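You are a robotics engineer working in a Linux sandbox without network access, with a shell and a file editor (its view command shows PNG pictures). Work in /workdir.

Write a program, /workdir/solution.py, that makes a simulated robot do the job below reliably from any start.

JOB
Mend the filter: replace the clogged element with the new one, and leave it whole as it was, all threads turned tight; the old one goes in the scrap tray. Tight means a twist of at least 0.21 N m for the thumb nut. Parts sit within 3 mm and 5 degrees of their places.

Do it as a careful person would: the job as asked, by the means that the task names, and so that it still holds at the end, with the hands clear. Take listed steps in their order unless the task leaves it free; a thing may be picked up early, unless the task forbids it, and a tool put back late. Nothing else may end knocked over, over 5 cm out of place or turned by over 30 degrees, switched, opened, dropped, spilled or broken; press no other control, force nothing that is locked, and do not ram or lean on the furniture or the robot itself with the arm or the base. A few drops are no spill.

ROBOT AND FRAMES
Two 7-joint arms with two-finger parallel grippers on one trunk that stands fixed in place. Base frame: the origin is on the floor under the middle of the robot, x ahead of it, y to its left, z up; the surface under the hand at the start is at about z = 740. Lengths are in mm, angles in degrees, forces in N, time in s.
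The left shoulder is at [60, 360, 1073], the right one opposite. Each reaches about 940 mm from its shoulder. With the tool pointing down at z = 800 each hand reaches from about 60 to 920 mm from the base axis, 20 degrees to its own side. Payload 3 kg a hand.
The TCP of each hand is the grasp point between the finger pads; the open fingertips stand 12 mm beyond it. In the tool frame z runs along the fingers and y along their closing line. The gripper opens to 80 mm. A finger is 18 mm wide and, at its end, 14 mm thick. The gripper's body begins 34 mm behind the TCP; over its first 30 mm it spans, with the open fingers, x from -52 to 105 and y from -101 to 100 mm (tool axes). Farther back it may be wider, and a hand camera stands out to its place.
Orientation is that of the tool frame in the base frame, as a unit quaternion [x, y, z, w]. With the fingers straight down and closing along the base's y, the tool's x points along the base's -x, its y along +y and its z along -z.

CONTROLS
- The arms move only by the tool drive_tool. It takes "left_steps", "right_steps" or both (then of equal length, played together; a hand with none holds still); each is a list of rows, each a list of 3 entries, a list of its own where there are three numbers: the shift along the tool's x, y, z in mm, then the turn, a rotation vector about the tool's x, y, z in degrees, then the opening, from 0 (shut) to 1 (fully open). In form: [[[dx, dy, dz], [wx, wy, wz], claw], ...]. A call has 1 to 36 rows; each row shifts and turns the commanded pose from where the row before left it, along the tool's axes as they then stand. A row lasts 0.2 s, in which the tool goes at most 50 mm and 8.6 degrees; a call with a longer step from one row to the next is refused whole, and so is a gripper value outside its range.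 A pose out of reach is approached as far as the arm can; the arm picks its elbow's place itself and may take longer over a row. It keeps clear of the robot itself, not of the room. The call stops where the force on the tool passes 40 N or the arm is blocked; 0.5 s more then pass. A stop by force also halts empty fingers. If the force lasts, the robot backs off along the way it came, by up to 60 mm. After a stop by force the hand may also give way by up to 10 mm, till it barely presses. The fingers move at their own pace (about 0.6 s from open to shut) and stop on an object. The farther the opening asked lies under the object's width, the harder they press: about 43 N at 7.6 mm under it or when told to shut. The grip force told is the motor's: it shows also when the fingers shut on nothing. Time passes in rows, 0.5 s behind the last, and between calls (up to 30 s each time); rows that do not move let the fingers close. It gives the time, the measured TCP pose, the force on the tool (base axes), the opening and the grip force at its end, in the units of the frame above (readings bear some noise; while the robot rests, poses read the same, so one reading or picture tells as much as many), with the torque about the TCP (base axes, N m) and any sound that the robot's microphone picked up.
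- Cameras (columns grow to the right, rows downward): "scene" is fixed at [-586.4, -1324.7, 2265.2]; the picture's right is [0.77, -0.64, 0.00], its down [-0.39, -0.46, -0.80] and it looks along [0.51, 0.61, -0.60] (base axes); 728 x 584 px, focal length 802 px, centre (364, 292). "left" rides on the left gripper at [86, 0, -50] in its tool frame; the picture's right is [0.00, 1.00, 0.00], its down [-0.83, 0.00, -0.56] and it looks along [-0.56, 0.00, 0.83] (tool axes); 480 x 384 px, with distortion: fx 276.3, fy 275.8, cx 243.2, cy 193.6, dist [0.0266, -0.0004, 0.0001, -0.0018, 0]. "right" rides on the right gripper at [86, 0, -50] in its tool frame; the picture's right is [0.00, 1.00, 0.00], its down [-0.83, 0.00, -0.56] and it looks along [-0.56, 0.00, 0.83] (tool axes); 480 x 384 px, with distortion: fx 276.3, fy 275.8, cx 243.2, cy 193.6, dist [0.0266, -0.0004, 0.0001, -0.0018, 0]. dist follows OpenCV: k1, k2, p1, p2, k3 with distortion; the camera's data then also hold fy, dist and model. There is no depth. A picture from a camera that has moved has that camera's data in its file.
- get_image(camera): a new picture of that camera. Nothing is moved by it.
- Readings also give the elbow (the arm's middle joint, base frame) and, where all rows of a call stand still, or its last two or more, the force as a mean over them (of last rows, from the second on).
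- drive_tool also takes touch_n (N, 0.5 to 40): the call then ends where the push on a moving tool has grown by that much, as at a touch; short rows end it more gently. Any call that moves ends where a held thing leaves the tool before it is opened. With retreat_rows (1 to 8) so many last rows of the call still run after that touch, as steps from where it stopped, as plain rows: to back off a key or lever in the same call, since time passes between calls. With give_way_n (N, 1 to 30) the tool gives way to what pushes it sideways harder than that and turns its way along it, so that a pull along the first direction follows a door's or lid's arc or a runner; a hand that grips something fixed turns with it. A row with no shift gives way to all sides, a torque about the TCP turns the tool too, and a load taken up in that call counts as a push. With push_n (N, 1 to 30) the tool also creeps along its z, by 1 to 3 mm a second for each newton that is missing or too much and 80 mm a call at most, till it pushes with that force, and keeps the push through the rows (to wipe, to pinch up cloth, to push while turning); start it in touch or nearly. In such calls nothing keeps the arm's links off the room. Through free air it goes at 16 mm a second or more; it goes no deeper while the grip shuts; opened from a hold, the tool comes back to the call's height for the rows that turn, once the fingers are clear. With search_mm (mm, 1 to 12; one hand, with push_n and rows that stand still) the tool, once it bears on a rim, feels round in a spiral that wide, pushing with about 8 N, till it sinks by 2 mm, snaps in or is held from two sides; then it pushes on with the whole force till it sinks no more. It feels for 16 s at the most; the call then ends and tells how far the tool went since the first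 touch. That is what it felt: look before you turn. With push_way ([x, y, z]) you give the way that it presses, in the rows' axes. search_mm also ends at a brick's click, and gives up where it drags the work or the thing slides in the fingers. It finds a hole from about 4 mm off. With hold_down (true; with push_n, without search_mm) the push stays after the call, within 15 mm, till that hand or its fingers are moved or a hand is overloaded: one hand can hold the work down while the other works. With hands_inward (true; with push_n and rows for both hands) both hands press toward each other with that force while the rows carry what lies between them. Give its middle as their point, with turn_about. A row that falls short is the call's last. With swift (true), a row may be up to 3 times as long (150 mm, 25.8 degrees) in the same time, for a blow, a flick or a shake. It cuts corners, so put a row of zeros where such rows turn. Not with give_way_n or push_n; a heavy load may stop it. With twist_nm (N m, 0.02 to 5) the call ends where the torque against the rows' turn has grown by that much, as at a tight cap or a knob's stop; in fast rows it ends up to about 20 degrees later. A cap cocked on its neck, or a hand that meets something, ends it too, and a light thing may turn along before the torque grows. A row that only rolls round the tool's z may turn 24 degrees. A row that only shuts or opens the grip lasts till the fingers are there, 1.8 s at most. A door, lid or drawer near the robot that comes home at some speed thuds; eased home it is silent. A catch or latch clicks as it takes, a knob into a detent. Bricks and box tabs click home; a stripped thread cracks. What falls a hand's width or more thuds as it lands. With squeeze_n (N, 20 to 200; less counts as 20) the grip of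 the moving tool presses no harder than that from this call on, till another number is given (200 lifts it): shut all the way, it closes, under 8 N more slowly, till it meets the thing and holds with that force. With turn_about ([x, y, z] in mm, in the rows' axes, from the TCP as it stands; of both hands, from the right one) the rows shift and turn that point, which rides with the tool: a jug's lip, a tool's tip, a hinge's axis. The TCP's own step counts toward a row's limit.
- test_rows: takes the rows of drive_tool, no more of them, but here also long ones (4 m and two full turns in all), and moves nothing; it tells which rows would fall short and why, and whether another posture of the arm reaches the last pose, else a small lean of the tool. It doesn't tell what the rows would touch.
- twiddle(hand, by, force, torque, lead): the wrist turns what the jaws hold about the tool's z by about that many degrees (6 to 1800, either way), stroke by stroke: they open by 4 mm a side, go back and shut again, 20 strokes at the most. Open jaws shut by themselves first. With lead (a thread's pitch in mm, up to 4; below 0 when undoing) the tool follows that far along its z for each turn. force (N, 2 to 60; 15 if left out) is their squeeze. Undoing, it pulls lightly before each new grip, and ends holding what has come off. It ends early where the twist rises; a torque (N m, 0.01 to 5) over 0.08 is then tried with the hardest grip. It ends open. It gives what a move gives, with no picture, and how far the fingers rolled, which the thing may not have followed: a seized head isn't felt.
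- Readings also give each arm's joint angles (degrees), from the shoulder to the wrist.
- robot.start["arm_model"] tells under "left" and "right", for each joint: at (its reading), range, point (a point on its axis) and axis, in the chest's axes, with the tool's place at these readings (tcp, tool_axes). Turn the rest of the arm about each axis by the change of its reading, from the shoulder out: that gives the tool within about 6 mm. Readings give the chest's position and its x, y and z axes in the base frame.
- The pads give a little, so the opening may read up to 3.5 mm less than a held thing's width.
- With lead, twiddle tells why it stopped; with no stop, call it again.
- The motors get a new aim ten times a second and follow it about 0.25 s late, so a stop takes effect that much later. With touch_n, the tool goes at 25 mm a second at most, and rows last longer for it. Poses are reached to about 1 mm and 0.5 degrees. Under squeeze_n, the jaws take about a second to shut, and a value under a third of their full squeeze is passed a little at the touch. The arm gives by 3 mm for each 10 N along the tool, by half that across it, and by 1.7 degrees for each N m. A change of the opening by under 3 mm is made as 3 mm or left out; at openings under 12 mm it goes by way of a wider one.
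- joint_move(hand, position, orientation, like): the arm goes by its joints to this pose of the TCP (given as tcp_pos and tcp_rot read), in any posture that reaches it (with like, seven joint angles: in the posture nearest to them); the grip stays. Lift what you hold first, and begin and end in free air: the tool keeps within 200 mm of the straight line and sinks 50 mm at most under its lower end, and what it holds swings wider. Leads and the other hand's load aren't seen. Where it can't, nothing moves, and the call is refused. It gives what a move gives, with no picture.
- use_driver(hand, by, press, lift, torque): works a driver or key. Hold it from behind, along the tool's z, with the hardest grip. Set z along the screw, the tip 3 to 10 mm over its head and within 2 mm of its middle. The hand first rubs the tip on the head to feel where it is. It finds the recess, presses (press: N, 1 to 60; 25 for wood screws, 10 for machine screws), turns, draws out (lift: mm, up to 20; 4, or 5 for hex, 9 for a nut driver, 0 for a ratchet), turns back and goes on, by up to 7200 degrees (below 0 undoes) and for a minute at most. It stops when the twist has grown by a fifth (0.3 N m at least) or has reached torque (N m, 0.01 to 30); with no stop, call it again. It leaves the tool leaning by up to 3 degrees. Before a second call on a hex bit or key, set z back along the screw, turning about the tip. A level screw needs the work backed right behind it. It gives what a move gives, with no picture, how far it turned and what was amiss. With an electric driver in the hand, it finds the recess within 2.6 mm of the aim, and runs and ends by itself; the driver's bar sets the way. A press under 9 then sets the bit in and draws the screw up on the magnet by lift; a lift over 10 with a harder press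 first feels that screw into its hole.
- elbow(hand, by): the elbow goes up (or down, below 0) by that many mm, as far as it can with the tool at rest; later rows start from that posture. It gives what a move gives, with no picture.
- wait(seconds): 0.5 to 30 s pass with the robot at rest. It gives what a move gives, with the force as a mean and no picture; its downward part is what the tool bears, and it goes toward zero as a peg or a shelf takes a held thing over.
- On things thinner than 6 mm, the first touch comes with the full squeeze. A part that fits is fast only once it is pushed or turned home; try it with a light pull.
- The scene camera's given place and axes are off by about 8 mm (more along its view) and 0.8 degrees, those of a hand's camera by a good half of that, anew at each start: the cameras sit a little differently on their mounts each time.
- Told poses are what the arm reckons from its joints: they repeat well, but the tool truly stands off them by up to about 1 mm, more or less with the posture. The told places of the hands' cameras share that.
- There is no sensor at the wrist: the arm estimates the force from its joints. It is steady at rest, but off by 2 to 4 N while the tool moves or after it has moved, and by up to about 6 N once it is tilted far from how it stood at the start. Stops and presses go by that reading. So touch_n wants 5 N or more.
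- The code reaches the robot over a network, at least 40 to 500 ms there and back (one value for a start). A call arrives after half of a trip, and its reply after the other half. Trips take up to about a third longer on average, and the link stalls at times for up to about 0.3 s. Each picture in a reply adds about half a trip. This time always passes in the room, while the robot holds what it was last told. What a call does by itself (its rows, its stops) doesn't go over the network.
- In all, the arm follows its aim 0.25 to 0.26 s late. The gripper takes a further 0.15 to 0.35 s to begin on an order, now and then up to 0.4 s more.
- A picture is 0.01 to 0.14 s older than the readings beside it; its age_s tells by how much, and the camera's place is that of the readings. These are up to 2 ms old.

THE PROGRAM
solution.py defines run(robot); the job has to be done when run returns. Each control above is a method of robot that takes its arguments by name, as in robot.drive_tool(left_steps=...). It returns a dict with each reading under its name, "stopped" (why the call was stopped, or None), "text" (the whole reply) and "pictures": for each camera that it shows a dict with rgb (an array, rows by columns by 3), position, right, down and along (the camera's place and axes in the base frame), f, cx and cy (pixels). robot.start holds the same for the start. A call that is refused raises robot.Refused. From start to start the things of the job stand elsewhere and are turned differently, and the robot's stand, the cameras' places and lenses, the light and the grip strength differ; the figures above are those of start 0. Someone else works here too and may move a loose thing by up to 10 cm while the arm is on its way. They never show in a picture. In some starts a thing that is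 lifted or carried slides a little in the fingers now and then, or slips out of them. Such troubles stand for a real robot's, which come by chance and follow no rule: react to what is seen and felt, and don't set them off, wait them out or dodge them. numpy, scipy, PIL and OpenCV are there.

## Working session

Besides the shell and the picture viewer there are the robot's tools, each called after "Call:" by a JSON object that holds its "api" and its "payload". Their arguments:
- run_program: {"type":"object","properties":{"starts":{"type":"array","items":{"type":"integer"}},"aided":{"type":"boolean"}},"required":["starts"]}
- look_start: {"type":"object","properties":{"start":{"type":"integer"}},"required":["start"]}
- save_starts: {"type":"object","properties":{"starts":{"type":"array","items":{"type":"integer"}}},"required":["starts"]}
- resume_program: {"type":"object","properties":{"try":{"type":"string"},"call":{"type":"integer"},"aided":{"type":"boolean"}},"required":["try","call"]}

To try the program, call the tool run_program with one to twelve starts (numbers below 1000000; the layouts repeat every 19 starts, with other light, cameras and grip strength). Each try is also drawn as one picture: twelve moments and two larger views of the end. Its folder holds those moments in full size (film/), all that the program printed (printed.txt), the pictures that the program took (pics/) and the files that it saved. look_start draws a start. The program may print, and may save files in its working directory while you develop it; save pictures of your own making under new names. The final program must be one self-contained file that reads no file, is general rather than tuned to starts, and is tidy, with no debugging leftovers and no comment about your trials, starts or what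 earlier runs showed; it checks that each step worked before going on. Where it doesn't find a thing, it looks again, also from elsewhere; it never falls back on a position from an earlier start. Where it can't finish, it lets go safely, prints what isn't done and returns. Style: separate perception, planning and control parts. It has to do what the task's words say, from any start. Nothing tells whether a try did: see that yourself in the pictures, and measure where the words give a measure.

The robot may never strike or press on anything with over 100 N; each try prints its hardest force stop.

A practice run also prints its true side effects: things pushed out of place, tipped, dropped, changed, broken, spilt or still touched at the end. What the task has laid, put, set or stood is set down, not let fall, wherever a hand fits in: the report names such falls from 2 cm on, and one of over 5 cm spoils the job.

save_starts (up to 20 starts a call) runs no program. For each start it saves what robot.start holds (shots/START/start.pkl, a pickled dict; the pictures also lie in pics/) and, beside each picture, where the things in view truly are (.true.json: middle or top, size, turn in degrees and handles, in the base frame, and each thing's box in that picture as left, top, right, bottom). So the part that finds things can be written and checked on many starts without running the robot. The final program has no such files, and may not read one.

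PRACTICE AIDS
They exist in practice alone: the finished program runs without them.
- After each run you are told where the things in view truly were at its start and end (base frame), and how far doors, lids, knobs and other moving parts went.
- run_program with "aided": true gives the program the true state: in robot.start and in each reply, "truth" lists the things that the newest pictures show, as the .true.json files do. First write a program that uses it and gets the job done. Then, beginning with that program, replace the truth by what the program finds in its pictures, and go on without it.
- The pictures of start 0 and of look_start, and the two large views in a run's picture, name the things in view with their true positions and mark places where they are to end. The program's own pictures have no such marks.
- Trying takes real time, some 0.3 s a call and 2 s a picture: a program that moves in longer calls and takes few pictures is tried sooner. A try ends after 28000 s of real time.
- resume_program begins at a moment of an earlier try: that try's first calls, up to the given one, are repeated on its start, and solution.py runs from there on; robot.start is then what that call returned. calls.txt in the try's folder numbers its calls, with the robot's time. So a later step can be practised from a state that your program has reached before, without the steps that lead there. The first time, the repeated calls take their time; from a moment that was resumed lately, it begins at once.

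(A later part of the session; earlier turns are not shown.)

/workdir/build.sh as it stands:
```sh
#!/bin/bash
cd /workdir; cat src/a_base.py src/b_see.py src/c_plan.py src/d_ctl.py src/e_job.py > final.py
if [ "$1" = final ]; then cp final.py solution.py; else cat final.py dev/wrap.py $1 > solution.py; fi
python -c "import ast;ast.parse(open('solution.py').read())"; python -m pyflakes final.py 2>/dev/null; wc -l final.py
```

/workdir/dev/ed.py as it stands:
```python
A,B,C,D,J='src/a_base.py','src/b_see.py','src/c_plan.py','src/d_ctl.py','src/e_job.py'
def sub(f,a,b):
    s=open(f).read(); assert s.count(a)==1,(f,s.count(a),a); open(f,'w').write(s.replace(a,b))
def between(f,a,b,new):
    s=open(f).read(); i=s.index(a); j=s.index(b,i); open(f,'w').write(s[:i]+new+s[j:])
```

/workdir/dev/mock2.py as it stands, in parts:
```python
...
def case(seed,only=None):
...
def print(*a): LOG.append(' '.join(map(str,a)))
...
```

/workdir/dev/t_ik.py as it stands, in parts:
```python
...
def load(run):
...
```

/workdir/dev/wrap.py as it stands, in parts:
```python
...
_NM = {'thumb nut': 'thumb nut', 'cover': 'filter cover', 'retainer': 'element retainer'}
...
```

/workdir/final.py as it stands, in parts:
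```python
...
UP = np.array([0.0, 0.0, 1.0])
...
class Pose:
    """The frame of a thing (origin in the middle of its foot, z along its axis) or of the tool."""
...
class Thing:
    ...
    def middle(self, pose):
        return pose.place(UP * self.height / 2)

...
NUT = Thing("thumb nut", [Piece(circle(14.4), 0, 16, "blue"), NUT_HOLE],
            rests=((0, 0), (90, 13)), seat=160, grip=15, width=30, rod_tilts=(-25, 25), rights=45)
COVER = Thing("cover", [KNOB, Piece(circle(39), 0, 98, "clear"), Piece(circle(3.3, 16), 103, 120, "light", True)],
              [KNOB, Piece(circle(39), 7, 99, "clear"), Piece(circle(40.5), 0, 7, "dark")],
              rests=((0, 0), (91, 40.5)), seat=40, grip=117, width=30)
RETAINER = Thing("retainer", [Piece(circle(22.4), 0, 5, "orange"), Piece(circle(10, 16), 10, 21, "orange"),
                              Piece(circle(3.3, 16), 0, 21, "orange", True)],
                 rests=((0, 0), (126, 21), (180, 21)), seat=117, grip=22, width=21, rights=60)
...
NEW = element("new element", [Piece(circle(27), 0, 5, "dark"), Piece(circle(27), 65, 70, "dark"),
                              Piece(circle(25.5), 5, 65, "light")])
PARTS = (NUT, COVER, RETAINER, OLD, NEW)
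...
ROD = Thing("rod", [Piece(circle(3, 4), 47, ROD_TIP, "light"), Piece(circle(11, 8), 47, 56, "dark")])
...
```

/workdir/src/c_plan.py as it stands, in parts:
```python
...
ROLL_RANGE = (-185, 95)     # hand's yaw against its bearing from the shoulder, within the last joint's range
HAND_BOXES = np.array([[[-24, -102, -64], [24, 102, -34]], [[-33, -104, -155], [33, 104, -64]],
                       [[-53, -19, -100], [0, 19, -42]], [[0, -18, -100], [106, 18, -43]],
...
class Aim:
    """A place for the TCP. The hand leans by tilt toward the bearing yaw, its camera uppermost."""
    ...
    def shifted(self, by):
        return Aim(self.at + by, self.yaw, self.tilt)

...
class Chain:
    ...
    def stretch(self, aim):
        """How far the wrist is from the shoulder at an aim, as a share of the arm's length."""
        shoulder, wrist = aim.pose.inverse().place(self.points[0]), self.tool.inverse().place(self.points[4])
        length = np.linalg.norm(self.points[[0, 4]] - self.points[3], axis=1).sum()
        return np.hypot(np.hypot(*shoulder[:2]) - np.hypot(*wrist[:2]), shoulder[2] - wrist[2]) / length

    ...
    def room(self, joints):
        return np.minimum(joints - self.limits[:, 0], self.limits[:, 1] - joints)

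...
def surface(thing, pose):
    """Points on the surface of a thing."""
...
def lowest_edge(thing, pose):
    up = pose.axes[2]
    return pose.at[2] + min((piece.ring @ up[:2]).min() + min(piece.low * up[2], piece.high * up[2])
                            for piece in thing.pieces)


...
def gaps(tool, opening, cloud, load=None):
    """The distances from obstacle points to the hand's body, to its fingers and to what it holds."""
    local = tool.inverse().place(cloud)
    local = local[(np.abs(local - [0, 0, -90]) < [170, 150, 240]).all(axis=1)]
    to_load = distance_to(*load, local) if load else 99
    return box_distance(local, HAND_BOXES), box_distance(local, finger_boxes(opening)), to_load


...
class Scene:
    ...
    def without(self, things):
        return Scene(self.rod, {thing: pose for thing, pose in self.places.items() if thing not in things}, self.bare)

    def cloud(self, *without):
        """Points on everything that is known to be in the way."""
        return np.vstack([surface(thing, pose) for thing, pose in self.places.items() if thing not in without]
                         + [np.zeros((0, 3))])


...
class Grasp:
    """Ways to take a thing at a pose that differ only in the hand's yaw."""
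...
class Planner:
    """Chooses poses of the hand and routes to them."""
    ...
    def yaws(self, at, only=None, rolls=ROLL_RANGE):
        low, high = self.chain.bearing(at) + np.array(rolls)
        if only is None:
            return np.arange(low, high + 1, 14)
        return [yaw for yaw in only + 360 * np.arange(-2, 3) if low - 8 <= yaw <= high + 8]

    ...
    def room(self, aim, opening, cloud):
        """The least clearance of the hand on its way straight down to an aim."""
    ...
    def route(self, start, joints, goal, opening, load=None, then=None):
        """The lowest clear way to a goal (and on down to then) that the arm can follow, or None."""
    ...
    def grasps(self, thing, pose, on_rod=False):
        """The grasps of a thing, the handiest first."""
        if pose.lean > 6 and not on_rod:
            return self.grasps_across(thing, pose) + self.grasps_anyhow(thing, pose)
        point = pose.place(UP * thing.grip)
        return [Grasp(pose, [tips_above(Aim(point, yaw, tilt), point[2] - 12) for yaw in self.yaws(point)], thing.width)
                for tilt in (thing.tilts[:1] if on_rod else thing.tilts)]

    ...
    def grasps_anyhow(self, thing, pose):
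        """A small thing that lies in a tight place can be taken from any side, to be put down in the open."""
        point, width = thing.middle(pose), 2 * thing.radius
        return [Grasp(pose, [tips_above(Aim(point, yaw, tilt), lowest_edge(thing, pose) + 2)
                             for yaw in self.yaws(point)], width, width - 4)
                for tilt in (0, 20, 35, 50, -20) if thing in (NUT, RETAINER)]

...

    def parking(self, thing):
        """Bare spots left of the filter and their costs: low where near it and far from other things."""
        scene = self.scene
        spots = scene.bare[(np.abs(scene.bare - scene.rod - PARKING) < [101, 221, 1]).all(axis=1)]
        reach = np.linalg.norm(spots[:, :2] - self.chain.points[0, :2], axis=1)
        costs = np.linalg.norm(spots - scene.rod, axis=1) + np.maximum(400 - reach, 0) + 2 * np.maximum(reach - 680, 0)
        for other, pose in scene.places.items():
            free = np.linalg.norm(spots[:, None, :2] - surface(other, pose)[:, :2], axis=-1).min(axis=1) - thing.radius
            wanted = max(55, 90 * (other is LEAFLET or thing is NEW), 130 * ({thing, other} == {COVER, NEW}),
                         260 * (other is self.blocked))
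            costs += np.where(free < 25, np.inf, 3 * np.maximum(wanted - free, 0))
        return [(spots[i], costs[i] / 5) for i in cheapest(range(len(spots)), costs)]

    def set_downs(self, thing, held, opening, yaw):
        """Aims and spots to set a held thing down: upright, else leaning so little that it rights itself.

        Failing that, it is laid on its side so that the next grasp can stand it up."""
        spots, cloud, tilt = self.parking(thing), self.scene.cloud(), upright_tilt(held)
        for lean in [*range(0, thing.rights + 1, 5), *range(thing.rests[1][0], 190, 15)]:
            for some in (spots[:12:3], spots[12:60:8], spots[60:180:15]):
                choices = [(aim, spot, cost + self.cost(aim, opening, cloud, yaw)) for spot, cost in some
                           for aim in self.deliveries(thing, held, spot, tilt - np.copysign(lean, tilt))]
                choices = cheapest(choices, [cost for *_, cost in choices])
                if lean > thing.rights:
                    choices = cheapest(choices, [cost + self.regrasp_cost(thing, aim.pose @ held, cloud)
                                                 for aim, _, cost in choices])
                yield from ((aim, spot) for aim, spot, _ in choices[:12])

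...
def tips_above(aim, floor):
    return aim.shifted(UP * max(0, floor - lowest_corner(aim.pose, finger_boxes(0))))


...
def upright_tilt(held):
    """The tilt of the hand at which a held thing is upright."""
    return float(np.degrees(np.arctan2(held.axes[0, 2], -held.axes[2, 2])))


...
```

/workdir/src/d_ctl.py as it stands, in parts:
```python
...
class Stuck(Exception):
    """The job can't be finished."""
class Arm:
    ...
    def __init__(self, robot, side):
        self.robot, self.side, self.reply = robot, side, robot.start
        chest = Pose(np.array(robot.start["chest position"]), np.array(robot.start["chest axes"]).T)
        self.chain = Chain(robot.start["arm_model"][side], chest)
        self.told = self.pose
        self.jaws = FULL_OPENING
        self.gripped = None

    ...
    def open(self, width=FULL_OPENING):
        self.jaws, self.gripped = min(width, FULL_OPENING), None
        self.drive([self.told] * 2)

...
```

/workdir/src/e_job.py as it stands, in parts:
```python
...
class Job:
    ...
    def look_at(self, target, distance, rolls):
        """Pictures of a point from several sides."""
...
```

```bash
cd /workdir && cat > dev/t_nook.py <<'E'
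import sys; A=sys.argv[1:]; sys.argv=['x','0','0']
exec(open('dev/mock2.py').read())
import builtins
def dbg(self,thing,start,joints):
    sc=self.scene.without([t for t in PARTS if t is not thing]); P=Planner(self.chain,sc); pose=sc.places[thing]; cloud=sc.cloud()
    R=[]
    for g in P.grasps(thing,pose):
        for a in g.aims:
            R.append((P.room(a,g.width+12,cloud),self.chain.stretch(a),a.yaw,a.tilt,g.slack,a))
    R.sort(key=lambda r:-(r[0]-1000*max(0,r[1]-.985)))
    builtins.print(thing.name,(thing.middle(pose)-sc.rod).round())
    for r in R[:4]:
        a=r[5]; d={t.name[:6]:np.round(gaps(a.pose,42,surface(t,p))[:2]).tolist() for t,p in sc.places.items() if min(gaps(a.pose,42,surface(t,p)))<12}
        builtins.print('   ',np.round(r[:5],2).tolist(),d,bool(P.route(start,joints,a.shifted(UP*70),42,then=a)))
    raise Stuck('dbg')
Planner.shove=dbg
for s in A: case(int(s))
E
python dev/t_nook.py 85 155 13 69 160 164 | grep -v FAIL | cut -c1-200
```

```text
retainer [-41. -68.  15.]
    [-4.92, 0.74, -96.74, 5.0, 5.0] {'rod': [12.0, 59.0], 'filter': [20.0, -1.0], 'retain': [15.0, -1.0]} True
    [-6.29, 0.76, -96.74, 10.0, 5.0] {'rod': [12.0, 60.0], 'filter': [24.0, -1.0], 'scrap ': [14.0, 12.0], 'retain': [17.0, -1.0]} True
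    [-7.41, 0.73, -96.74, 0.0, 5.0] {'rod': [7.0, 57.0], 'filter': [16.0, -1.0], 'retain': [14.0, -1.0]} True
    [-8.21, 0.78, -96.74, 15.0, 5.0] {'rod': [12.0, 61.0], 'filter': [25.0, -2.0], 'scrap ': [11.0, 10.0], 'retain': [18.0, -1.0]} True
thumb nut [-55. -69.  13.]
    [-5.09, 0.66, -96.2, 0.0, 24.8] {'filter': [9.0, -1.0], 'thumb ': [20.0, 5.0]} True
    [-5.33, 0.66, -82.2, 0.0, 24.8] {'filter': [1.0, -1.0], 'thumb ': [20.0, 5.0]} True
    [-6.0, 0.66, -110.2, 0.0, 24.8] {'rod': [0.0, 63.0], 'filter': [9.0, 6.0], 'scrap ': [12.0, 9.0], 'thumb ': [20.0, 7.0]} True
    [-6.0, 0.66, -68.2, 0.0, 24.8] {'rod': [8.0, 34.0], 'filter': [0.0, -1.0], 'thumb ': [20.0, 5.0]} True
thumb nut [ 26. -61.  13.]
    [-24.61, 0.99, -76.93, -10.0, 5.0] {'rod': [-16.0, 38.0], 'filter': [-6.0, -7.0], 'thumb ': [21.0, 7.0]} False
    [-35.77, 0.98, -76.93, -15.0, 5.0] {'rod': [-30.0, 36.0], 'filter': [-13.0, -7.0], 'thumb ': [21.0, 7.0]} False
    [-24.51, 1.01, -76.93, -5.0, 5.0] {'rod': [-10.0, 41.0], 'filter': [2.0, -7.0], 'thumb ': [21.0, 7.0]} False
    [-47.61, 0.96, -76.93, -25.0, 5.0] {'rod': [-42.0, 31.0], 'filter': [-18.0, -7.0], 'thumb ': [21.0, 7.0]} True
thumb nut [ -51. -178.   17.]
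    [-17.48, 0.94, -207.91, 20.0, 24.8] {'scrap ': [8.0, -5.0], 'thumb ': [20.0, 6.0]} True
    [-17.91, 0.94, -25.91, -20.0, 24.8] {'scrap ': [8.0, -5.0], 'thumb ': [20.0, 6.0]} True
    [-18.6, 0.95, -179.91, 20.0, 24.8] {'scrap ': [9.0, -5.0], 'thumb ': [21.0, 10.0]} True
    [-19.92, 0.95, 2.09, -20.0, 24.8] {'scrap ': [8.0, -6.0], 'thumb ': [21.0, 11.0]} True
thumb nut [119.   7.  13.]
    [-13.02, 0.98, -53.03, -25.0, 5.0] {'rod': [-7.0, 55.0], 'filter': [-7.0, 15.0], 'thumb ': [21.0, 7.0]} True
    [-12.99, 0.99, -53.03, -20.0, 5.0] {'rod': [-7.0, 57.0], 'filter': [-5.0, 15.0], 'thumb ': [21.0, 7.0]} True
    [-11.96, 1.01, -53.03, -15.0, 5.0] {'rod': [-6.0, 58.0], 'filter': [-3.0, 14.0], 'thumb ': [21.0, 7.0]} False
    [-5.88, 1.02, -53.03, -10.0, 5.0] {'rod': [4.0, 60.0], 'filter': [0.0, 14.0], 'thumb ': [21.0, 7.0]} False
new element [114.  21.  27.]
    [-34.87, 1.06, -94.44, -20.0, 5.0] {'leafle': [-29.0, -4.0], 'new el': [7.0, -6.0]} False
    [-38.53, 1.06, -94.44, -30.0, 5.0] {'leafle': [-33.0, -6.0], 'new el': [7.0, -6.0]} False
    [-38.03, 1.06, -94.44, -25.0, 5.0] {'leafle': [-32.0, -6.0], 'new el': [7.0, -6.0]} False
    [-34.43, 1.07, -94.44, -15.0, 5.0] {'leafle': [-28.0, -5.0], 'new el': [7.0, -6.0]} False
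```

```bash
cd /workdir && python - <<'E'
exec(open('dev/ed.py').read())
sub(C,'''        return [Grasp(pose, [tips_above(Aim(point, yaw, tilt), lowest_edge(thing, pose) + 2)
                             for yaw in self.yaws(point)], width, width - 4)
                for tilt in (0, 20, 35, 50, -20) if thing in (NUT, RETAINER)]''','''        return [Grasp(pose, [tips_above(Aim(point, yaw, tilt), lowest_edge(thing, pose) + lift)
                             for yaw in self.yaws(point)], width, width - 4)
                for lift, tilt in product((2, 9), (0, 20, 35, 50, -20)) if thing in (NUT, RETAINER)]''')
E
cat > dev/mkresume.py <<'E'
# mkresume.py run:call:step:thing=x,y ... : harness that takes up earlier tries at a call
import sys,pickle,re,numpy as np
S={}
for a in sys.argv[1:]:
    run,call,step=a.split(':'); R=pickle.load(open(f'runs/{run}/rec.pkl','rb')); call=int(call)
    T={}
    for r in R['rec']:
        if r['n']<=call+12: T.update({k:(v['centre'],v['tilt']) for k,v in r['truth'].items()})
    at=[c for c in R['calls'] if c['n']<=call][-1]['at']
    S[tuple(at.round(1).tolist())]=dict(step=int(step),rod=R['rod'].tolist(),mount=[m.tolist() for m in R['mount']],white=R['white'].tolist(),T=T,start={k:R['start'][k] for k in('arm_model','chest position','chest axes')})
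open('dev/resume.py','w').write('_S='+repr(S).replace('array','np.array')+'''
_run2=run
def run(robot):
    s=min(_S.items(),key=lambda kv:np.linalg.norm(np.array(kv[0])-robot.start['left_tcp_pos']))[1]; robot.start.update(s['start'])
    def ff(self):
        self.mount=Pose(*map(np.array,s['mount'])); self.white=np.array(s['white']); rod=self.scene.rod=np.array(s['rod']); P=self.scene.places; P[ROD]=Pose(rod+0)
        self.left_to_do=self.left_to_do[s['step']:]; self.arm.jaws=self.arm.opening
        for t in PARTS:
            c,tilt=s['T'][_NM.get(t.name,t.name)]; p=Pose(np.array(c)-UP*t.height/2)
            if t is self.left_to_do[0][0]: self.hints[t]=p
            else: P[t]=p
        self.overview+=self.look_at(rod+[40,-120,0],430,[-30])+self.look_at(rod+[-60,60,0],430,[-100])
        self._new=P.get(NEW)
    fr=Job.find_the_rest
    def fr2(self):
        se=self.search; self.search=lambda t:None; fr(self); self.search=se
        if self._new: self.scene.places[NEW]=self._new
    Job.find_filter=ff; Job.find_the_rest=fr2
    _run2(robot)
''')
E
for s in 3 1 9; do grep -A4 "DROP" runs/018_start$s/log.txt | tail -4 | cut -c1-100; done; grep -n -B6 "FOUND thumb nut \[-69" runs/018_start9/log.txt | cut -c1-100;  sed -n '223,228p' runs/018_start9/calls.txt | cut -c1-100
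```

```text
  #51 t263.6 drive 5  [ 472.1  189.4 1032. ] y24 t0 e [ 11.9 188.9 -36.1] F [ 0.8 -0.1 -0.8] o 35.4 
PRINT cover: it slipped out of the fingers (practice)
  #52 t265.0 drive 2  [ 472.2  189.4 1031.8] y24 t0 e [ 0.1  0.  -0.2] F [ 0.4  0.1 -0.3] o 43.4 j [
SEARCH cover
  #117 t381.2 drive 11  [419.6 126.7 960.1] y-89 t0 e [ -31.5 -266.8  147.4] F [-0.9 -0.5  0.5] o 29
PRINT retainer: it slipped out of the fingers (practice)
  #118 t382.6 drive 2  [419.4 126.8 960.1] y-89 t0 e [-0.2  0.1  0. ] F [-0.7 -0.1  1.1] o 37.0 j [3
SEARCH retainer
  #195 t487.6 drive 11  [459.3 -50.3 963.9] y2 t0 e [  42.7 -271.5  159.3] F [ 0.6  1.5 -2. ] o 38.2
PRINT thumb nut: it slipped out of the fingers (practice)
  #196 t489.0 drive 2  [459.3 -50.2 963.9] y2 t0 e [0.  0.1 0. ] F [ 0.7  1.5 -1.9] o 46.1 j [29, 12
SEARCH thumb nut
321-INSPECT thumb nut
322-  #223 t535.9 drive 3  [399.9 207.3 945.1] y-103 t0 e [-0.4  0.  -0.3] F [ 0.4  0.9 -0.7] o 44.6
323-  #224 look
324-  #225 t539.3 drive 13  [349.4 170.9 944.5] y-5 t-0 e [-0.8 -0.2 -0.9] F [ 1.8  1.5 -0.1] o 44.6
325-  #226 look
326-  believe thumb nut True [-68.6 217.4  -0. ] lean 0 0.75 ERR [-1.2  0.7 -0.2] tilt 180 [(0.75, 0
327:FOUND thumb nut [-69. 217.   8.] lean 0 head -118 0.75 ERR [-1.2  0.7 -0.2] tilt 180
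223 535.9 s drive_tool
224 536.0 s get_image
225 539.3 s drive_tool
226 539.4 s get_image
227 541.9 s drive_tool
228 542.0 s get_image
```

```bash
cd /workdir && python dev/mkresume.py 018_start3:52:1 018_start1:118:5 018_start9:225:7 && ./build.sh dev/resume.py && cut -c1-600 dev/resume.py | head -1
```

```text
Traceback (most recent call last):
  File "/workdir/dev/mkresume.py", line 8, in <module>
    if r['n']<=call+12: T.update({k:(v['centre'],v['tilt']) for k,v in r['truth'].items()})
                                                 ~^^^^^^^^
KeyError: 'tilt'
```

Call:
{"api": "resume_program", "payload": {"try": "018_start3", "call": 52, "aided": true}}

```text
start 3: the program ran to its end; ended at 294 s after 21 calls; force stops 1, the hardest at 42 N; side effects: vf bowl is still touched; picture: runs/019_start3/film.png
truly, at the start (base frame, mm): new element middle [431.0, 149.0, 785.0], turned -147.0 degrees; element retainer middle [460.0, 0.0, 877.0], turned -90.0 degrees; filter cover middle [460.0, 0.0, 850.0], turned -90.0 degrees; thumb nut middle [460.0, 0.0, 918.0], turned -90.0 degrees; clogged element middle [460.0, 0.0, 832.0], turned -90.0 degrees; scrap tray top [450.0, -160.0, 754.0], turned -90.0 degrees; leaflet middle [719.0, 111.0, 883.0], turned -90.0 degrees; scrap tray middle [450.0, -160.0, 767.0], turned -90.0 degrees
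truly, at the end (base frame, mm): new element middle [426.0, 157.0, 785.0], turned -146.0 degrees; element retainer middle [460.0, 0.0, 877.0], turned -90.0 degrees; filter cover middle [565.0, 101.0, 790.0], turned 133.0 degrees; thumb nut middle [508.0, 120.0, 758.0], turned -52.0 degrees; clogged element middle [460.0, 0.0, 832.0], turned -90.0 degrees; scrap tray top [450.0, -160.0, 754.0], turned -90.0 degrees; leaflet middle [732.0, 111.0, 883.0], turned -90.0 degrees; scrap tray middle [450.0, -160.0, 767.0], turned -90.0 degrees
Stopped: the hand didn't get through: stopped in row 8 (left hand): the force on the tool passed its limit at 42 N (the readings are from after the stop); the commanded pose is now the measured one. Not done: thumb nut on the bench, cover on the bench, retainer on the bench, clogged element in the scrap tray, new element on the filter, retainer on the filter, cover on the filter, thumb nut screwed tight.
```

```bash
cd /workdir && sed -i "s/v\['tilt'\]) for/v.get('tilt')) for/" dev/mkresume.py && python dev/mkresume.py 018_start3:52:1 018_start1:118:5 018_start9:225:7 && ./build.sh dev/resume.py && python - <<'E'
import numpy as np
exec(open('dev/resume.py').readline())
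for k,v in _S.items(): print(k,v['step'],v['T'])
E
```

```text
1609 final.py
(472.2, 189.4, 1031.8) 1 {'new element': ([426.0, 157.0, 785.0], 0), 'element retainer': ([460.0, 0.0, 877.0], 0), 'filter cover': ([564.0, 156.0, 791.0], 90), 'thumb nut': ([515.0, 120.0, 758.0], 0), 'clogged element': ([460.0, 0.0, 832.0], 0), 'scrap tray': ([450.0, -160.0, 767.0], 0), 'leaflet': ([727.0, 112.0, 883.0], 0)}
(419.4, 126.8, 960.1) 5 {'new element': ([410.0, 50.0, 832.0], 0), 'element retainer': ([376.0, 130.0, 764.0], 128), 'filter cover': ([469.0, 259.0, 810.0], 0), 'thumb nut': ([471.0, 171.0, 758.0], 0), 'clogged element': ([402.0, -111.0, 789.0], 0), 'leaflet': ([657.0, 59.0, 883.0], 0), 'scrap tray': ([400.0, -110.0, 767.0], 0), 'black lead': ([511.0, -505.0, 743.0], None)}
(349.4, 170.9, 944.5) 7 {'new element': ([460.0, -50.0, 832.0], 0), 'element retainer': ([461.0, -50.0, 877.0], 0), 'filter cover': ([461.0, -51.0, 850.0], 0), 'thumb nut': ([460.0, -50.0, 958.0], 180), 'clogged element': ([451.0, -211.0, 789.0], 0), 'leaflet': ([688.0, 76.0, 883.0], 0), 'scrap tray': ([450.0, -210.0, 767.0], 0), 'black lead': ([561.0, -605.0, 743.0], None)}
```

Call:
{"api": "resume_program", "payload": {"try": "018_start3", "call": 52, "aided": true}}

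```text
start 3: the program ran to its end; ended at 683 s after 144 calls; force stops 0; side effects: none; picture: runs/020_start3/film.png
truly, at the start (base frame, mm): new element middle [431.0, 149.0, 785.0], turned -147.0 degrees; element retainer middle [460.0, 0.0, 877.0], turned -90.0 degrees; filter cover middle [460.0, 0.0, 850.0], turned -90.0 degrees; thumb nut middle [460.0, 0.0, 918.0], turned -90.0 degrees; clogged element middle [460.0, 0.0, 832.0], turned -90.0 degrees; scrap tray top [450.0, -160.0, 754.0], turned -90.0 degrees; leaflet middle [719.0, 111.0, 883.0], turned -90.0 degrees; scrap tray middle [450.0, -160.0, 767.0], turned -90.0 degrees
truly, at the end (base frame, mm): new element middle [459.0, 0.0, 832.0], turned -144.0 degrees; element retainer middle [460.0, 0.0, 877.0], turned -52.0 degrees; filter cover middle [461.0, 0.0, 850.0], turned 176.0 degrees; thumb nut middle [460.0, 0.0, 918.0], turned -86.0 degrees; clogged element middle [450.0, -162.0, 789.0], turned -115.0 degrees; scrap tray top [450.0, -160.0, 754.0], turned -90.0 degrees; scrap tray middle [450.0, -160.0, 767.0], turned -90.0 degrees; leaflet middle [727.0, 112.0, 883.0], turned -89.0 degrees
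The filter is mended, and the clogged element is in the scrap tray.
```

Call:
{"api": "resume_program", "payload": {"try": "018_start1", "call": 118, "aided": true}}

```text
start 1: the program ran to its end; ended at 940 s after 196 calls; force stops 0; side effects: none; picture: runs/021_start1/film.png
truly, at the start (base frame, mm): new element middle [344.0, 222.0, 785.0], turned -101.0 degrees; element retainer middle [410.0, 50.0, 877.0], turned -90.0 degrees; filter cover middle [410.0, 50.0, 850.0], turned -90.0 degrees; thumb nut middle [410.0, 50.0, 918.0], turned -90.0 degrees; clogged element middle [410.0, 50.0, 832.0], turned -90.0 degrees; scrap tray top [400.0, -110.0, 754.0], turned -90.0 degrees; leaflet middle [657.0, 59.0, 883.0], turned -103.0 degrees
truly, at the end (base frame, mm): new element middle [411.0, 50.0, 832.0], turned -104.0 degrees; element retainer middle [411.0, 50.0, 877.0], turned -40.0 degrees; filter cover middle [410.0, 51.0, 850.0], turned -89.0 degrees; thumb nut middle [410.0, 50.0, 918.0], turned -99.0 degrees; clogged element middle [402.0, -111.0, 789.0], turned -88.0 degrees; scrap tray top [400.0, -110.0, 754.0], turned -90.0 degrees; leaflet middle [657.0, 59.0, 883.0], turned -103.0 degrees; scrap tray middle [400.0, -110.0, 767.0], turned -90.0 degrees
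The filter is mended, and the clogged element is in the scrap tray.
```

Call:
{"api": "resume_program", "payload": {"try": "018_start9", "call": 225, "aided": true}}

```text
start 9: the program ran to its end; ended at 1126 s after 241 calls; force stops 0; side effects: none; picture: runs/022_start9/film.png
truly, at the start (base frame, mm): new element middle [439.0, 105.0, 785.0], turned 144.0 degrees; element retainer middle [460.0, -50.0, 877.0], turned -90.0 degrees; filter cover middle [460.0, -50.0, 850.0], turned -90.0 degrees; thumb nut middle [460.0, -50.0, 918.0], turned -90.0 degrees; clogged element middle [460.0, -50.0, 832.0], turned -90.0 degrees; scrap tray top [450.0, -210.0, 754.0], turned -90.0 degrees; leaflet middle [687.0, 76.0, 883.0], turned -85.0 degrees
truly, at the end (base frame, mm): new element middle [460.0, -50.0, 832.0], turned 147.0 degrees; element retainer middle [461.0, -50.0, 877.0], turned -91.0 degrees; filter cover middle [460.0, -50.0, 850.0], turned -71.0 degrees; thumb nut middle [460.0, -50.0, 918.0], turned 39.0 degrees; clogged element middle [451.0, -211.0, 789.0], turned -86.0 degrees; scrap tray top [450.0, -210.0, 754.0], turned -90.0 degrees; leaflet middle [688.0, 76.0, 883.0], turned -86.0 degrees; scrap tray middle [450.0, -210.0, 767.0], turned -90.0 degrees
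The filter is mended, and the clogged element is in the scrap tray.
```

```bash
cd /workdir && for r in 020_start3 021_start1 022_start9; do echo == $r; grep -E "^(FOUND|PRINT|FREE|PUT_|APPR)" runs/$r/log.txt | sed -E 's/ERR.*tilt/T/; s/APPROACH/A/; s/PUT_ON_//' | cut -c1-90 | tr '\n' '|' ; echo; done; grep -A8 "^FREE" runs/020_start3/log.txt | cut -c1-190
```

```text
== 020_start3
A cover|BENCH cover|PRINT cover: it isn't where it should be|A retainer|BENCH retainer|A clogged element|PUT_IN_TRAY clogged element|A new element|ROD new element|A retainer|ROD retainer|A cover|ROD cover|A thumb nut|ROD thumb nut|A thumb nut|PRINT The filter is mended, and the clogged element is in the scrap tray.|
== 021_start1
A retainer|BENCH retainer|A retainer|BENCH retainer|A retainer|BENCH retainer|A retainer|BENCH retainer|A retainer|BENCH retainer|A retainer|ROD retainer|A cover|ROD cover|A thumb nut|ROD thumb nut|A thumb nut|PRINT The filter is mended, and the clogged element is in the scrap tray.|
== 022_start9
A thumb nut|ROD thumb nut|PRINT thumb nut: it slides over the thread, so it is upside down|BENCH thumb nut|A thumb nut|BENCH thumb nut|A thumb nut|BENCH thumb nut|A thumb nut|BENCH thumb nut|A thumb nut|BENCH thumb nut|A thumb nut|BENCH thumb nut|A thumb nut|BENCH thumb nut|A thumb nut|PRINT thumb nut: the jaws closed to 0 mm, not 30|A thumb nut|ROD thumb nut|A thumb nut|A thumb nut|PRINT The filter is mended, and the clogged element is in the scrap tray.|
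```

```bash
cd /workdir && for r in 021_start1 022_start9; do echo == $r; grep -E "believe (retainer|thumb)|inhand (ret|thumb)|touch_n': (7|10)|PRINT" runs/$r/log.txt | sed -E 's/ e \[[^]]*\] F \[[^]]*\]//; s/ j \[[^]]*\]//; s/believe (retainer|thumb nut) True/B/; s/t[0-9.]+ drive [0-9]+ //; s/stopped in row//; s/\{.name.*//; s/inhand (retainer|thumb nut) d//' | cut -c1-130 | head -48; done
```

```text
== 021_start1
  B [-35.9  71.3  21.2] lean 127 0.63 ERR [0.9 0.3 1.4] tilt 128 [(0.63, 127), (0.57, 128), (0.57, 128), (0.57, 128)]
  B [-36.3  71.8  21.5] lean 127 0.52 ERR [0.5 0.8 1.6] tilt 128 [(0.52, 127)]
  #27 {'touch_n': 10} [376.7 131.7 765.8] y-67 t0 o 75.0 
   [-0.  0.  0.] tilt 134.6->134.6 0.06 ERR [-3.3 -4.5  0.2] tilt 122
  #33 {'touch_n': 7.0} [350.6 210.7 767.8] y-16 t9 o 38.0  9 TOUCH
  B [-51.1 157.1  21.3] lean 127 0.71 ERR [0.9 1.  1.4] tilt 128 [(0.71, 127), (0.71, 127), (0.66, 129), (0.66, 129)]
  B [-51.7 157.1  21.6] lean 128 0.72 ERR [0.3 1.  1.6] tilt 128 [(0.72, 128)]
  #51 {'touch_n': 10} [354.7 214.9 768.8] y-99 t20 o 75.0 
   [0. 0. 0.] tilt 156.4->156.4 0.01 ERR [ 2.8 -5.8  0.4] tilt 121
  #58 {'touch_n': 7.0} [368.7 191.  767.9] y174 t31 o 37.8  10 TOUCH
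  B [-48.  139.7  21.2] lean 127 0.61 ERR [1.  1.  1.3] tilt 128 [(0.61, 127), (0.56, 128), (0.56, 128), (0.49, 107)]
  B [-48.4 139.6  22.2] lean 129 0.66 ERR [0.4 0.8 2.1] tilt 128 [(0.66, 129)]
  #74 {'touch_n': 10} [363.9 192.  770.8] y40 t15 o 74.8 
   [-0.  0.  0.] tilt -113.5->-113.5 0.63 ERR [ 0.3 -0.4  1.6] tilt 126
  #81 {'touch_n': 7.0} [368.6 185.9 770.4] y67 t13 o 44.5  9 TOUCH
  B [-42.9 133.8  21.2] lean 127 0.59 ERR [0.1 0.4 1.4] tilt 128 [(0.59, 127), (0.53, 128), (0.53, 128), (0.53, 128)]
  B [-42.3 134.5  21.5] lean 129 0.58 ERR [0.6 0.9 1.4] tilt 128 [(0.58, 129)]
  #95 {'touch_n': 10} [369.4 187.  770.5] y-114 t-15 o 74.5 
   [0. 0. 0.] tilt 113.5->113.5 0.62 ERR [1.2 1.  0.6] tilt 126
  #101 {'touch_n': 7.0} [508.6 365.  770. ] y-114 t-12 o 44.2  9 TOUCH
  B [ 97.9 311.5  21.2] lean 127 0.64 ERR [0.8 1.1 1.4] tilt 128 [(0.64, 127), (0.58, 128), (0.58, 128), (0.58, 128)]
  believe thumb nut False [(0.33, 0), (0.33, 0), (0.09, 0)] 
  B [ 97.6 311.5  21.8] lean 128 0.76 ERR [0.4 1.  1.8] tilt 128 [(0.76, 128)]
  #117 {'touch_n': 10} [509.2 364.3 770.5] y67 t50 o 75.2 
   [-0.  0.  0.] tilt -78.2->-78.2 0.44 ERR [0.2 1.3 1.5] tilt 50
  #123 {'touch_n': 7.0} [507.6 375.6 768.9] y-58 t-28 o 44.2  9 TOUCH
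  B [104.8 325.8   0. ] lean 0 0.78 ERR [1.4 0.8 1. ] tilt 0 [(0.78, 0), (0.72, 1), (0.72, 1), (0.72, 1)]
  B [104.3 325.7   0. ] lean 0 0.81 ERR [0.8 0.7 1. ] tilt 0 [(0.81, 0)]
  #139 {'touch_n': 10} [514.5 376.5 772.1] y27 t-0 o 51.2 
   [0. 0. 0.] tilt -0.1->-0.1 0.67 ERR [1.  0.7 0.7] tilt 0
  #146 {'touch_n': 7.0} [409.8  50.8 922.8] y26 t-0 o 19.8  10 TOUCH
  B [  0.   -0.2 118.3] lean 0 0.67 ERR [-0.4  0.7  2.3] tilt 0 [(0.67, 0), (0.67, 0), (0.67, 0)]
  #154 {'touch_n': 10} [469.6 259.6 866.3] y25 t-0 o 59.8 
  #161 {'touch_n': 7.0} [411.4  50.7 906.3] y26 t-0 o 27.8  32 TOUCH
  B [ 60.5 120.7  -0.5] lean 0 0.66 ERR [ 0.   0.6 -0. ] tilt 0 [(0.66, 0)]
  #168 {'touch_n': 10} [470.6 171.3 764.8] y28 t-0 o 59.9 
   [ 0. -0.  0.] tilt -0.1->-0.1 0.54 ERR [0.8 0.2 0.1] tilt 0
  #175 {'touch_n': 7.0} [411.   50.6 933.5] y21 t-0 o 30.7  7 TOUCH
  B [  0.   -0.  165.2] lean 0 0.71 ERR [ 0.6  0.9 -0.3] tilt 0 [(0.71, 0), (0.71, 0), (0.71, 0)]
  B [  0.   -0.  165.2] lean 0 0.72 ERR [ 0.6  0.9 -0.4] tilt 0 [(0.72, 0), (0.72, 0), (0.72, 0)]
  #185 {'touch_n': 10} [410.7  51.  930.7] y-100 t-0 o 59.8 
  B [  0.    0.  159.5] lean 0 0.74 ERR [ 0.6  1.  -0. ] tilt 0 [(0.74, 0), (0.73, 0)]
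PRINT The filter is mended, and the clogged element is in the scrap tray.
== 022_start9
  B [-68.6 217.5  -0. ] lean 0 0.74 ERR [-1.3  0.8 -0.2] tilt 180 [(0.74, 0), (0.68, 172), (0.67, 8), (0.67, 172)]
  B [-68.9 217.6  -0. ] lean 0 0.53 ERR [-1.5  0.9 -0.2] tilt 180 [(0.53, 0)]
  #29 {'touch_n': 10} [390.  168.  764.2] y-5 t0 o 59.5 
   [0. 0. 0.] tilt 0.2->0.2 0.48 ERR [-1.3  1.1 -0.9] tilt 180
  #36 {'touch_n': 7.0} [458.  -49.8 933. ] y-12 t0 o 30.7  7 TOUCH
PRINT thumb nut: it slides over the thread, so it is upside down
   [-0. -0.  0.] tilt -179.8->-179.8 0.43 ERR [-1.7  0.6 -0.4] tilt 165
  #41 {'touch_n': 7.0} [477.3 110.9 766.7] y-6 t-15 o 30.7  9 TOUCH
  B [ 20.2 160.   16. ] lean 180 0.74 ERR [-1.4  0.3 -0.2] tilt 180 [(0.74, 0), (0.69, 171), (0.69, 8), (0.69, 171)]
  B [ 20.1 160.1  16. ] lean 180 0.64 ERR [-1.5  0.4 -0.1] tilt 180 [(0.64, 180)]
  #55 {'touch_n': 10} [479.6 109.9 766.9] y-48 t-25 o 58.6 
   [-0. -0.  0.] tilt 154.8->154.8 0.37 ERR [-0.6  1.4  1. ] tilt 120
  #61 {'touch_n': 7.0} [486.9 108.1 772.3] y-20 t35 o 30.7  9 TOUCH
  B [  4.9 168.6  16. ] lean 180 0.73 ERR [-0.7 -0.1 -0.2] tilt 180 [(0.73, 0), (0.67, 2), (0.67, 1), (0.67, 178)]
  B [  4.9 168.8  16.1] lean 179 0.66 ERR [-0.8  0.  -0.1] tilt 180 [(0.66, 179)]
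  #75 {'touch_n': 10} [464.2 118.4 766.9] y64 t45 o 58.6 
   [0. 0. 0.] tilt -135.2->-135.2 0.30 ERR [-1.  -0.3 -0.5] tilt 119
  #81 {'touch_n': 7.0} [470.7 110.8 771.2] y-6 t-15 o 30.7  9 TOUCH
  B [ 33.1 163.5  16. ] lean 180 0.73 ERR [-0.6  0.8 -0.2] tilt 180 [(0.73, 0), (0.66, 5), (0.66, 175), (0.66, 176)]
  B [ 32.5 163.5  16. ] lean 180 0.62 ERR [-1.1  0.8 -0.1] tilt 180 [(0.62, 180)]
  #95 {'touch_n': 10} [492.4 113.9 766. ] y-47 t-25 o 58.6 
   [-0.  0.  3.] tilt 154.8->154.8 0.40 ERR [-1.4  0.2 -1.4] tilt 120
  #102 {'touch_n': 7.0} [489.2 110.  772.5] y-6 t35 o 30.7  9 TOUCH
  B [  7.5 166.3  16. ] lean 180 0.73 ERR [-1.1  0.6 -0.2] tilt 180 [(0.73, 0), (0.69, 171), (0.69, 172), (0.69, 8)]
  B [  7.4 166.1  16. ] lean 180 0.66 ERR [-1.3  0.4 -0.1] tilt 180 [(0.66, 180)]
  #116 {'touch_n': 10} [467.1 116.4 766.9] y-62 t-25 o 58.8 
   [-0.  0. -0.] tilt 155.1->155.1 0.44 ERR [-0.4  0.5  1.2] tilt 120
  #123 {'touch_n': 7.0} [486.  107.4 772.5] y-20 t35 o 30.7  9 TOUCH
  B [  5.8 165.   16. ] lean 180 0.72 ERR [-0.9  0.3 -0.2] tilt 180 [(0.72, 0), (0.66, 168), (0.66, 12), (0.66, 10)]
  B [  5.9 165.5  16.1] lean 180 0.68 ERR [-0.7  0.8 -0.1] tilt 180 [(0.68, 180)]
  #139 {'touch_n': 10} [465.1 116.6 766.8] y-62 t-25 o 58.8 
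   [-0. -0. -0.] tilt 155.0->155.0 0.51 ERR [-0.1  0.3  0.7] tilt 105
  #146 {'touch_n': 7.0} [391.5  88.  770.8] y-167 t50 o 30.2  9 TOUCH
  B [-72.8 135.5  13.1] lean 90 0.48 ERR [-0.5  0.3 -3.1] tilt 90 [(0.48, 90), (0.47, 90), (0.47, 90), (0.47, 90)]
  B [-74.4 133.5  13.3] lean 90 0.56 ERR [-2.3 -0.9 -2.9] tilt 90 [(0.56, 90)]
  #162 {'touch_n': 10} [393.5  85.8 764.7] y-169 t-15 o 59.3 
   [0. 0. 0.] tilt 75.3->75.3 0.60 ERR [-0.9  0.  -3.5] tilt 35
  #168 {'touch_n': 7.0} [398.   70.6 764.7] y176 t40 o 30.0  10 TOUCH
  B [-70.7 121.2  -0. ] lean 0 0.73 ERR [-1.3  0.5 -0.2] tilt 0 [(0.73, 0), (0.68, 8), (0.68, 8), (0.68, 171)]
  B [-71.  121.4  -0. ] lean 0 0.57 ERR [-1.6  0.7 -0.2] tilt 0 [(0.57, 0)]
  #184 {'touch_n': 10} [389.2  72.2 765. ] y-16 t-0 o 60.0 
PRINT thumb nut: the jaws closed to 0 mm, not 30
  B [-85.1 197.   -0. ] lean 0 0.72 ERR [-0.8  0.3 -0.2] tilt 0 [(0.72, 0), (0.68, 174), (0.68, 6), (0.68, 174)]
  B [-85.7 196.7  -0. ] lean 0 0.58 ERR [-1.4 -0.  -0.2] tilt 0 [(0.58, 0)]
  #199 {'touch_n': 10} [373.3 147.2 765.3] y5 t0 o 60.0 
   [0. 0. 0.] tilt 0.2->0.2 0.49 ERR [-0.7  0.1 -0.4] tilt 0
  #206 {'touch_n': 7.0} [458.6 -50.  931.2] y2 t-0 o 30.7  6 TOUCH
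  B [  0.   -0.  165.7] lean 0 0.65 ERR [-0.6  0.3 -0.5] tilt 0 [(0.65, 0), (0.65, 0)]
```

```bash
cd /workdir && python - <<'E'
exec(open('dev/ed.py').read())
sub(C,'''    def parking(self, thing):
        """Bare spots left of the filter and their costs: low where near it and far from other things."""''','''    def parking(self, thing, roomy):
        """Bare spots left of the filter and their costs: low where near it and far from other things."""''')
sub(C,'''130 * ({thing, other} == {COVER, NEW}),
                         260''','''260 * (other is self.blocked),
                         130 * (roomy or {thing, other} == {COVER, NEW}))
@@''')
s=open(C).read(); i=s.index('@@'); j=s.index('\n',i); open(C,'w').write(s[:i]+s[j+1:])
sub(C,'''        spots, cloud, tilt = self.parking(thing), self.scene.cloud(), upright_tilt(held)
        for lean in [*range(0, thing.rights + 1, 5), *range(thing.rests[1][0], 190, 15)]:
''','''        near, roomy = self.parking(thing, False), self.parking(thing, True)
        cloud, tilt = self.scene.cloud(), upright_tilt(held)
        for lean in [*range(0, thing.rights + 1, 5), *range(thing.rests[1][0], 185, 5)]:
            spots = roomy if lean else near
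''')
E
grep -A3 "wanted = max" src/c_plan.py; cat dev/resume.py > dev/resume2.py; cat >> dev/resume2.py <<'E'
_ap=Planner.approach; _N=[2]
def _a(self,thing,*a):
    if _N[0]: _N[0]-=1; return None
    return _ap(self,thing,*a)
Planner.approach=_a
_br=Job.bring
def _b2(self,*a):
    _br(self,*a); raise Stuck('test done')
Job.bring=_b2
E
./build.sh dev/resume2.py
```

```text
            wanted = max(55, 90 * (other is LEAFLET or thing is NEW), 260 * (other is self.blocked),
                         130 * (roomy or {thing, other} == {COVER, NEW}))
            costs += np.where(free < 25, np.inf, 3 * np.maximum(wanted - free, 0))
        return [(spots[i], costs[i] / 5) for i in cheapest(range(len(spots)), costs)]
1611 final.py
```

Call:
{"api": "resume_program", "payload": {"try": "018_start3", "call": 52, "aided": true}}

```text
start 3: the program ran to its end; ended at 421 s after 72 calls; force stops 0; side effects: none; picture: runs/023_start3/film.png
truly, at the start (base frame, mm): new element middle [431.0, 149.0, 785.0], turned -147.0 degrees; element retainer middle [460.0, 0.0, 877.0], turned -90.0 degrees; filter cover middle [460.0, 0.0, 850.0], turned -90.0 degrees; thumb nut middle [460.0, 0.0, 918.0], turned -90.0 degrees; clogged element middle [460.0, 0.0, 832.0], turned -90.0 degrees; scrap tray top [450.0, -160.0, 754.0], turned -90.0 degrees; leaflet middle [719.0, 111.0, 883.0], turned -90.0 degrees; scrap tray middle [450.0, -160.0, 767.0], turned -90.0 degrees
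truly, at the end (base frame, mm): new element middle [426.0, 157.0, 785.0], turned -146.0 degrees; element retainer middle [460.0, 0.0, 877.0], turned -90.0 degrees; filter cover middle [498.0, 315.0, 810.0], turned 166.0 degrees; thumb nut middle [515.0, 120.0, 758.0], turned -59.0 degrees; clogged element middle [460.0, 0.0, 832.0], turned -90.0 degrees; scrap tray top [450.0, -160.0, 754.0], turned -90.0 degrees; leaflet middle [727.0, 112.0, 883.0], turned -89.0 degrees
Stopped: test done. Not done: cover on the bench, retainer on the bench, clogged element in the scrap tray, new element on the filter, retainer on the filter, cover on the filter, thumb nut screwed tight.
```

Call:
{"api": "resume_program", "payload": {"try": "018_start1", "call": 118, "aided": true}}

```text
start 1: the program ran to its end; ended at 613 s after 115 calls; force stops 0; side effects: none; picture: runs/024_start1/film.png
truly, at the start (base frame, mm): new element middle [344.0, 222.0, 785.0], turned -101.0 degrees; element retainer middle [410.0, 50.0, 877.0], turned -90.0 degrees; filter cover middle [410.0, 50.0, 850.0], turned -90.0 degrees; thumb nut middle [410.0, 50.0, 918.0], turned -90.0 degrees; clogged element middle [410.0, 50.0, 832.0], turned -90.0 degrees; scrap tray top [400.0, -110.0, 754.0], turned -90.0 degrees; leaflet middle [657.0, 59.0, 883.0], turned -103.0 degrees
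truly, at the end (base frame, mm): new element middle [410.0, 49.0, 832.0], turned -103.0 degrees; element retainer middle [410.0, 50.0, 877.0], turned 114.0 degrees; filter cover middle [469.0, 259.0, 810.0], turned -91.0 degrees; thumb nut middle [471.0, 171.0, 758.0], turned -60.0 degrees; clogged element middle [402.0, -111.0, 789.0], turned -88.0 degrees; scrap tray top [400.0, -110.0, 754.0], turned -90.0 degrees; leaflet middle [657.0, 59.0, 883.0], turned -103.0 degrees; scrap tray middle [400.0, -110.0, 767.0], turned -90.0 degrees
Stopped: test done. Not done: retainer on the filter, cover on the filter, thumb nut screwed tight.
```

```bash
cd /workdir && cat > ev.sh <<'E'
#!/bin/bash
# ev.sh LOG PATTERN : beliefs and touches
grep -E "believe (${2:-.})|inhand (${2:-.})|touch_n': (7|10|20)|PRINT|FREE|DROP" $1 | sed -E 's/ e \[[^]]*\] F \[[^]]*\]//; s/ j \[[^]]*\]//; s/believe /B /; s/ True//; s/t[0-9.]+ drive [0-9]+ //; s/stopped in row//; s/\{.name.*//; s/inhand [a-z ]* d/ H/; s/\{.touch_n.: ([0-9]+)[.0]*\}/f\1/; s/ \[\([0-9].*//; s/ +/ /g' | cut -c1-${3:-120}
E
chmod +x ev.sh; for r in runs/023* runs/024*; do echo == $r; ./ev.sh $r/log.txt "cover|ret"; done
```

```text
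== runs/023_start3
 B cover [104.3 215.9 40.2] lean 90 0.53 ERR [-0. 0.3 -0.5] tilt 90
FREE cover
 #18 f10 [564. 73.8 791.7] y-131 t20 o 0.0 
 #19 f20 [562.9 144.7 790.9] y-131 t20 o 0.0 
 #20 f20 [563.9 139.4 791.2] y-131 t20 o 0.0 
PRINT cover: the hand can't get at it there
 B cover [117.4 281.8 40.5] lean 91 0.56 ERR [0.4 0.5 0.3] tilt 90
FREE cover
 #34 f10 [609.6 157.4 812.9] y2 t-0 o 0.0 
 #35 f20 [588.7 191.6 812.8] y2 t-0 o 0.0 
 #36 f20 [591.2 187.3 812.5] y2 t-0 o 0.0 
PRINT cover: the hand can't get at it there
 B cover [ 89. 306.1 40.6] lean 91 0.57 ERR [0.7 0.6 0.4] tilt 90
 B cover [ 87.5 305.7 40.7] lean 91 0.56 ERR [-0.3 0.2 0.4] tilt 90
 #51 f10 [551.4 190.3 797.8] y-88 t10 o 59.6 
 #53 f20 [551. 190.9 802.4] y-88 t10 o 28.6 
 H [ 0. -0. 0.] tilt -81.1->-81.1 0.17 ERR [-0.2 9.8 -0.7] tilt 10
 #57 f7 [499.6 348.8 871. ] y-89 t-81 o 27.4 8 TOUCH
 B cover False
PRINT cover: it isn't where it should be
 B cover [ 38.3 315.1 -0. ] lean 0 0.76 ERR [0.3 0.5 0.8] tilt 0
PRINT Stopped: test done. Not done: cover on the bench, retainer on the bench, clogged element in the scrap tray, new el
== runs/024_start1
 B retainer [-35.9 71.2 21.2] lean 127 0.62 ERR [0.9 0.2 1.3] tilt 128
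FREE retainer
 #26 f10 [398.2 107.5 799.8] y44 t40 o 0.0 
 #27 f20 [327.2 178.4 800.3] y44 t40 o 0.0 
 #28 f20 [330.7 174.6 799.7] y44 t40 o 0.0 
PRINT retainer: the hand can't get at it there
 B retainer [-47.8 78. 21.2] lean 127 0.67 ERR [0.7 0.9 1.4] tilt 128
FREE retainer
 #44 f10 [393. 111. 799.4] y44 t40 o 0.0 
 #45 f20 [343.3 159.6 798.8] y44 t40 o 0.0 
 #46 f20 [346.9 156.8 799.1] y44 t40 o 0.0 
PRINT retainer: the hand can't get at it there
 B retainer [-47.5 78.1 21.3] lean 127 0.67 ERR [1. 0.9 1.4] tilt 128
 B retainer [-48. 78.4 21.6] lean 128 0.68 ERR [0.5 1.1 1.6] tilt 128
 #61 f10 [368.6 134.8 765.4] y-53 t-0 o 75.2 
 #63 f20 [368.5 134.9 770.8] y-53 t-0 o 20.9 
 H [-0. 0. 0.] tilt 170.2->170.2 0.01 ERR [-10.2 -1.1 -7.1] tilt 86
 #67 f7 [453.6 451. 767.6] y10 t44 o 20.8 9 TOUCH
 B retainer [ 52.8 407.9 21.2] lean 127 0.67 ERR [1.1 0.9 1.3] tilt 128
 B retainer [ 52.4 408.2 21.8] lean 128 0.78 ERR [0.7 1.1 1.8] tilt 128
 #81 f10 [462.6 461. 771.2] y106 t50 o 74.8 
 #83 f20 [462.5 460.7 776.5] y106 t50 o 44.2 
 H [0. 0. 0.] tilt -78.3->-78.3 0.58 ERR [ 0.8 -0.8 0.6] tilt 50
 #87 f7 [555.5 424.5 782.5] y103 t-28 o 44.2 10 the arm was blocked (forearm on something outside) the left forearm lean
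 B retainer [143. 353.9 0. ] lean 0 0.76 ERR [0.6 0.8 1. ] tilt 0
 B retainer [142.5 353.8 0. ] lean 0 0.77 ERR [0.1 0.8 1. ] tilt 0
 #103 f10 [553.2 404.6 772.7] y30 t-0 o 51.2 hardest press of base, trunk or arm so far: 41 N stops so far: 1
 #105 f20 [553.2 404.5 776.9] y30 t0 o 21.0 hardest press of base, trunk or arm so far: 41 N stops so far: 1
 H [ 0. -0. 0.] tilt -0.0->-0.0 0.61 ERR [1.6 0.5 1. ] tilt 0
 #110 f7 [411.1 50.8 889.6] y26 t-0 o 21.0 16 TOUCH hardest press of base, trunk or arm so far: 41 N stops so far: 1
 B retainer [ -0.1 -0.1 116.9] lean 0 0.62 ERR [0.5 0.8 0.9] tilt 0
PRINT Stopped: test done. Not done: retainer on the filter, cover on the filter, thumb nut screwed tight.
```

```bash
cd /workdir && grep -E -A1 -B4 "#87 " runs/024_start1/log.txt | cut -c1-420; grep -E "#88 " runs/024_start1/log.txt | cut -c1-420; ls runs/024_start1/film; grep -l "forearm\|upper arm\|blocked" runs/*/log.txt
```

```text
PUT_ON_BENCH retainer
  #85 t559.5 drive 10  [552.3 424.8 804.5] y103 t-28 e [0.2 0.3 0.3] F [-1.4 -0.5  0.9] o 44.2 j [55, 40, -52, 133, 8, 31, 104] 
  #86 look
  inhand retainer d [0. 0. 0.] tilt -78.3->-78.3 0.58 ERR [ 0.8 -0.8  0.6] tilt 50
  #87 t563.4 drive 10 {'touch_n': 7.0} [555.5 424.5 782.5] y103 t-28 e [ 3.4 -0.  25.3] F [-0.1  0.  -0.7] o 44.2 j [54, 44, -50, 132, 13, 29, 101] stopped in row 10 the arm was blocked (forearm on something outside) the left forearm leant on something, up to 43 N hardest press of base, trunk or arm so far: 41 N stops so far: 1
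  #88 t564.7 drive 2  [555.5 424.6 782.5] y103 t-28 e [-0.   0.1  0. ] F [-0.1  0.1 -0.6] o 58.2 j [54, 44, -50, 132, 13, 29, 101]  hardest press of base, trunk or arm so far: 41 N stops so far: 1
  #88 t564.7 drive 2  [555.5 424.6 782.5] y103 t-28 e [-0.   0.1  0. ] F [-0.1  0.1 -0.6] o 58.2 j [54, 44, -50, 132, 13, 29, 101]  hardest press of base, trunk or arm so far: 41 N stops so far: 1
00_381s.png
01_404s.png
02_427s.png
03_427s.png
04_454s.png
05_479s.png
06_506s.png
07_536s.png
08_565s.png
09_565s.png
10_596s.png
11_613s.png
runs/024_start1/log.txt
```

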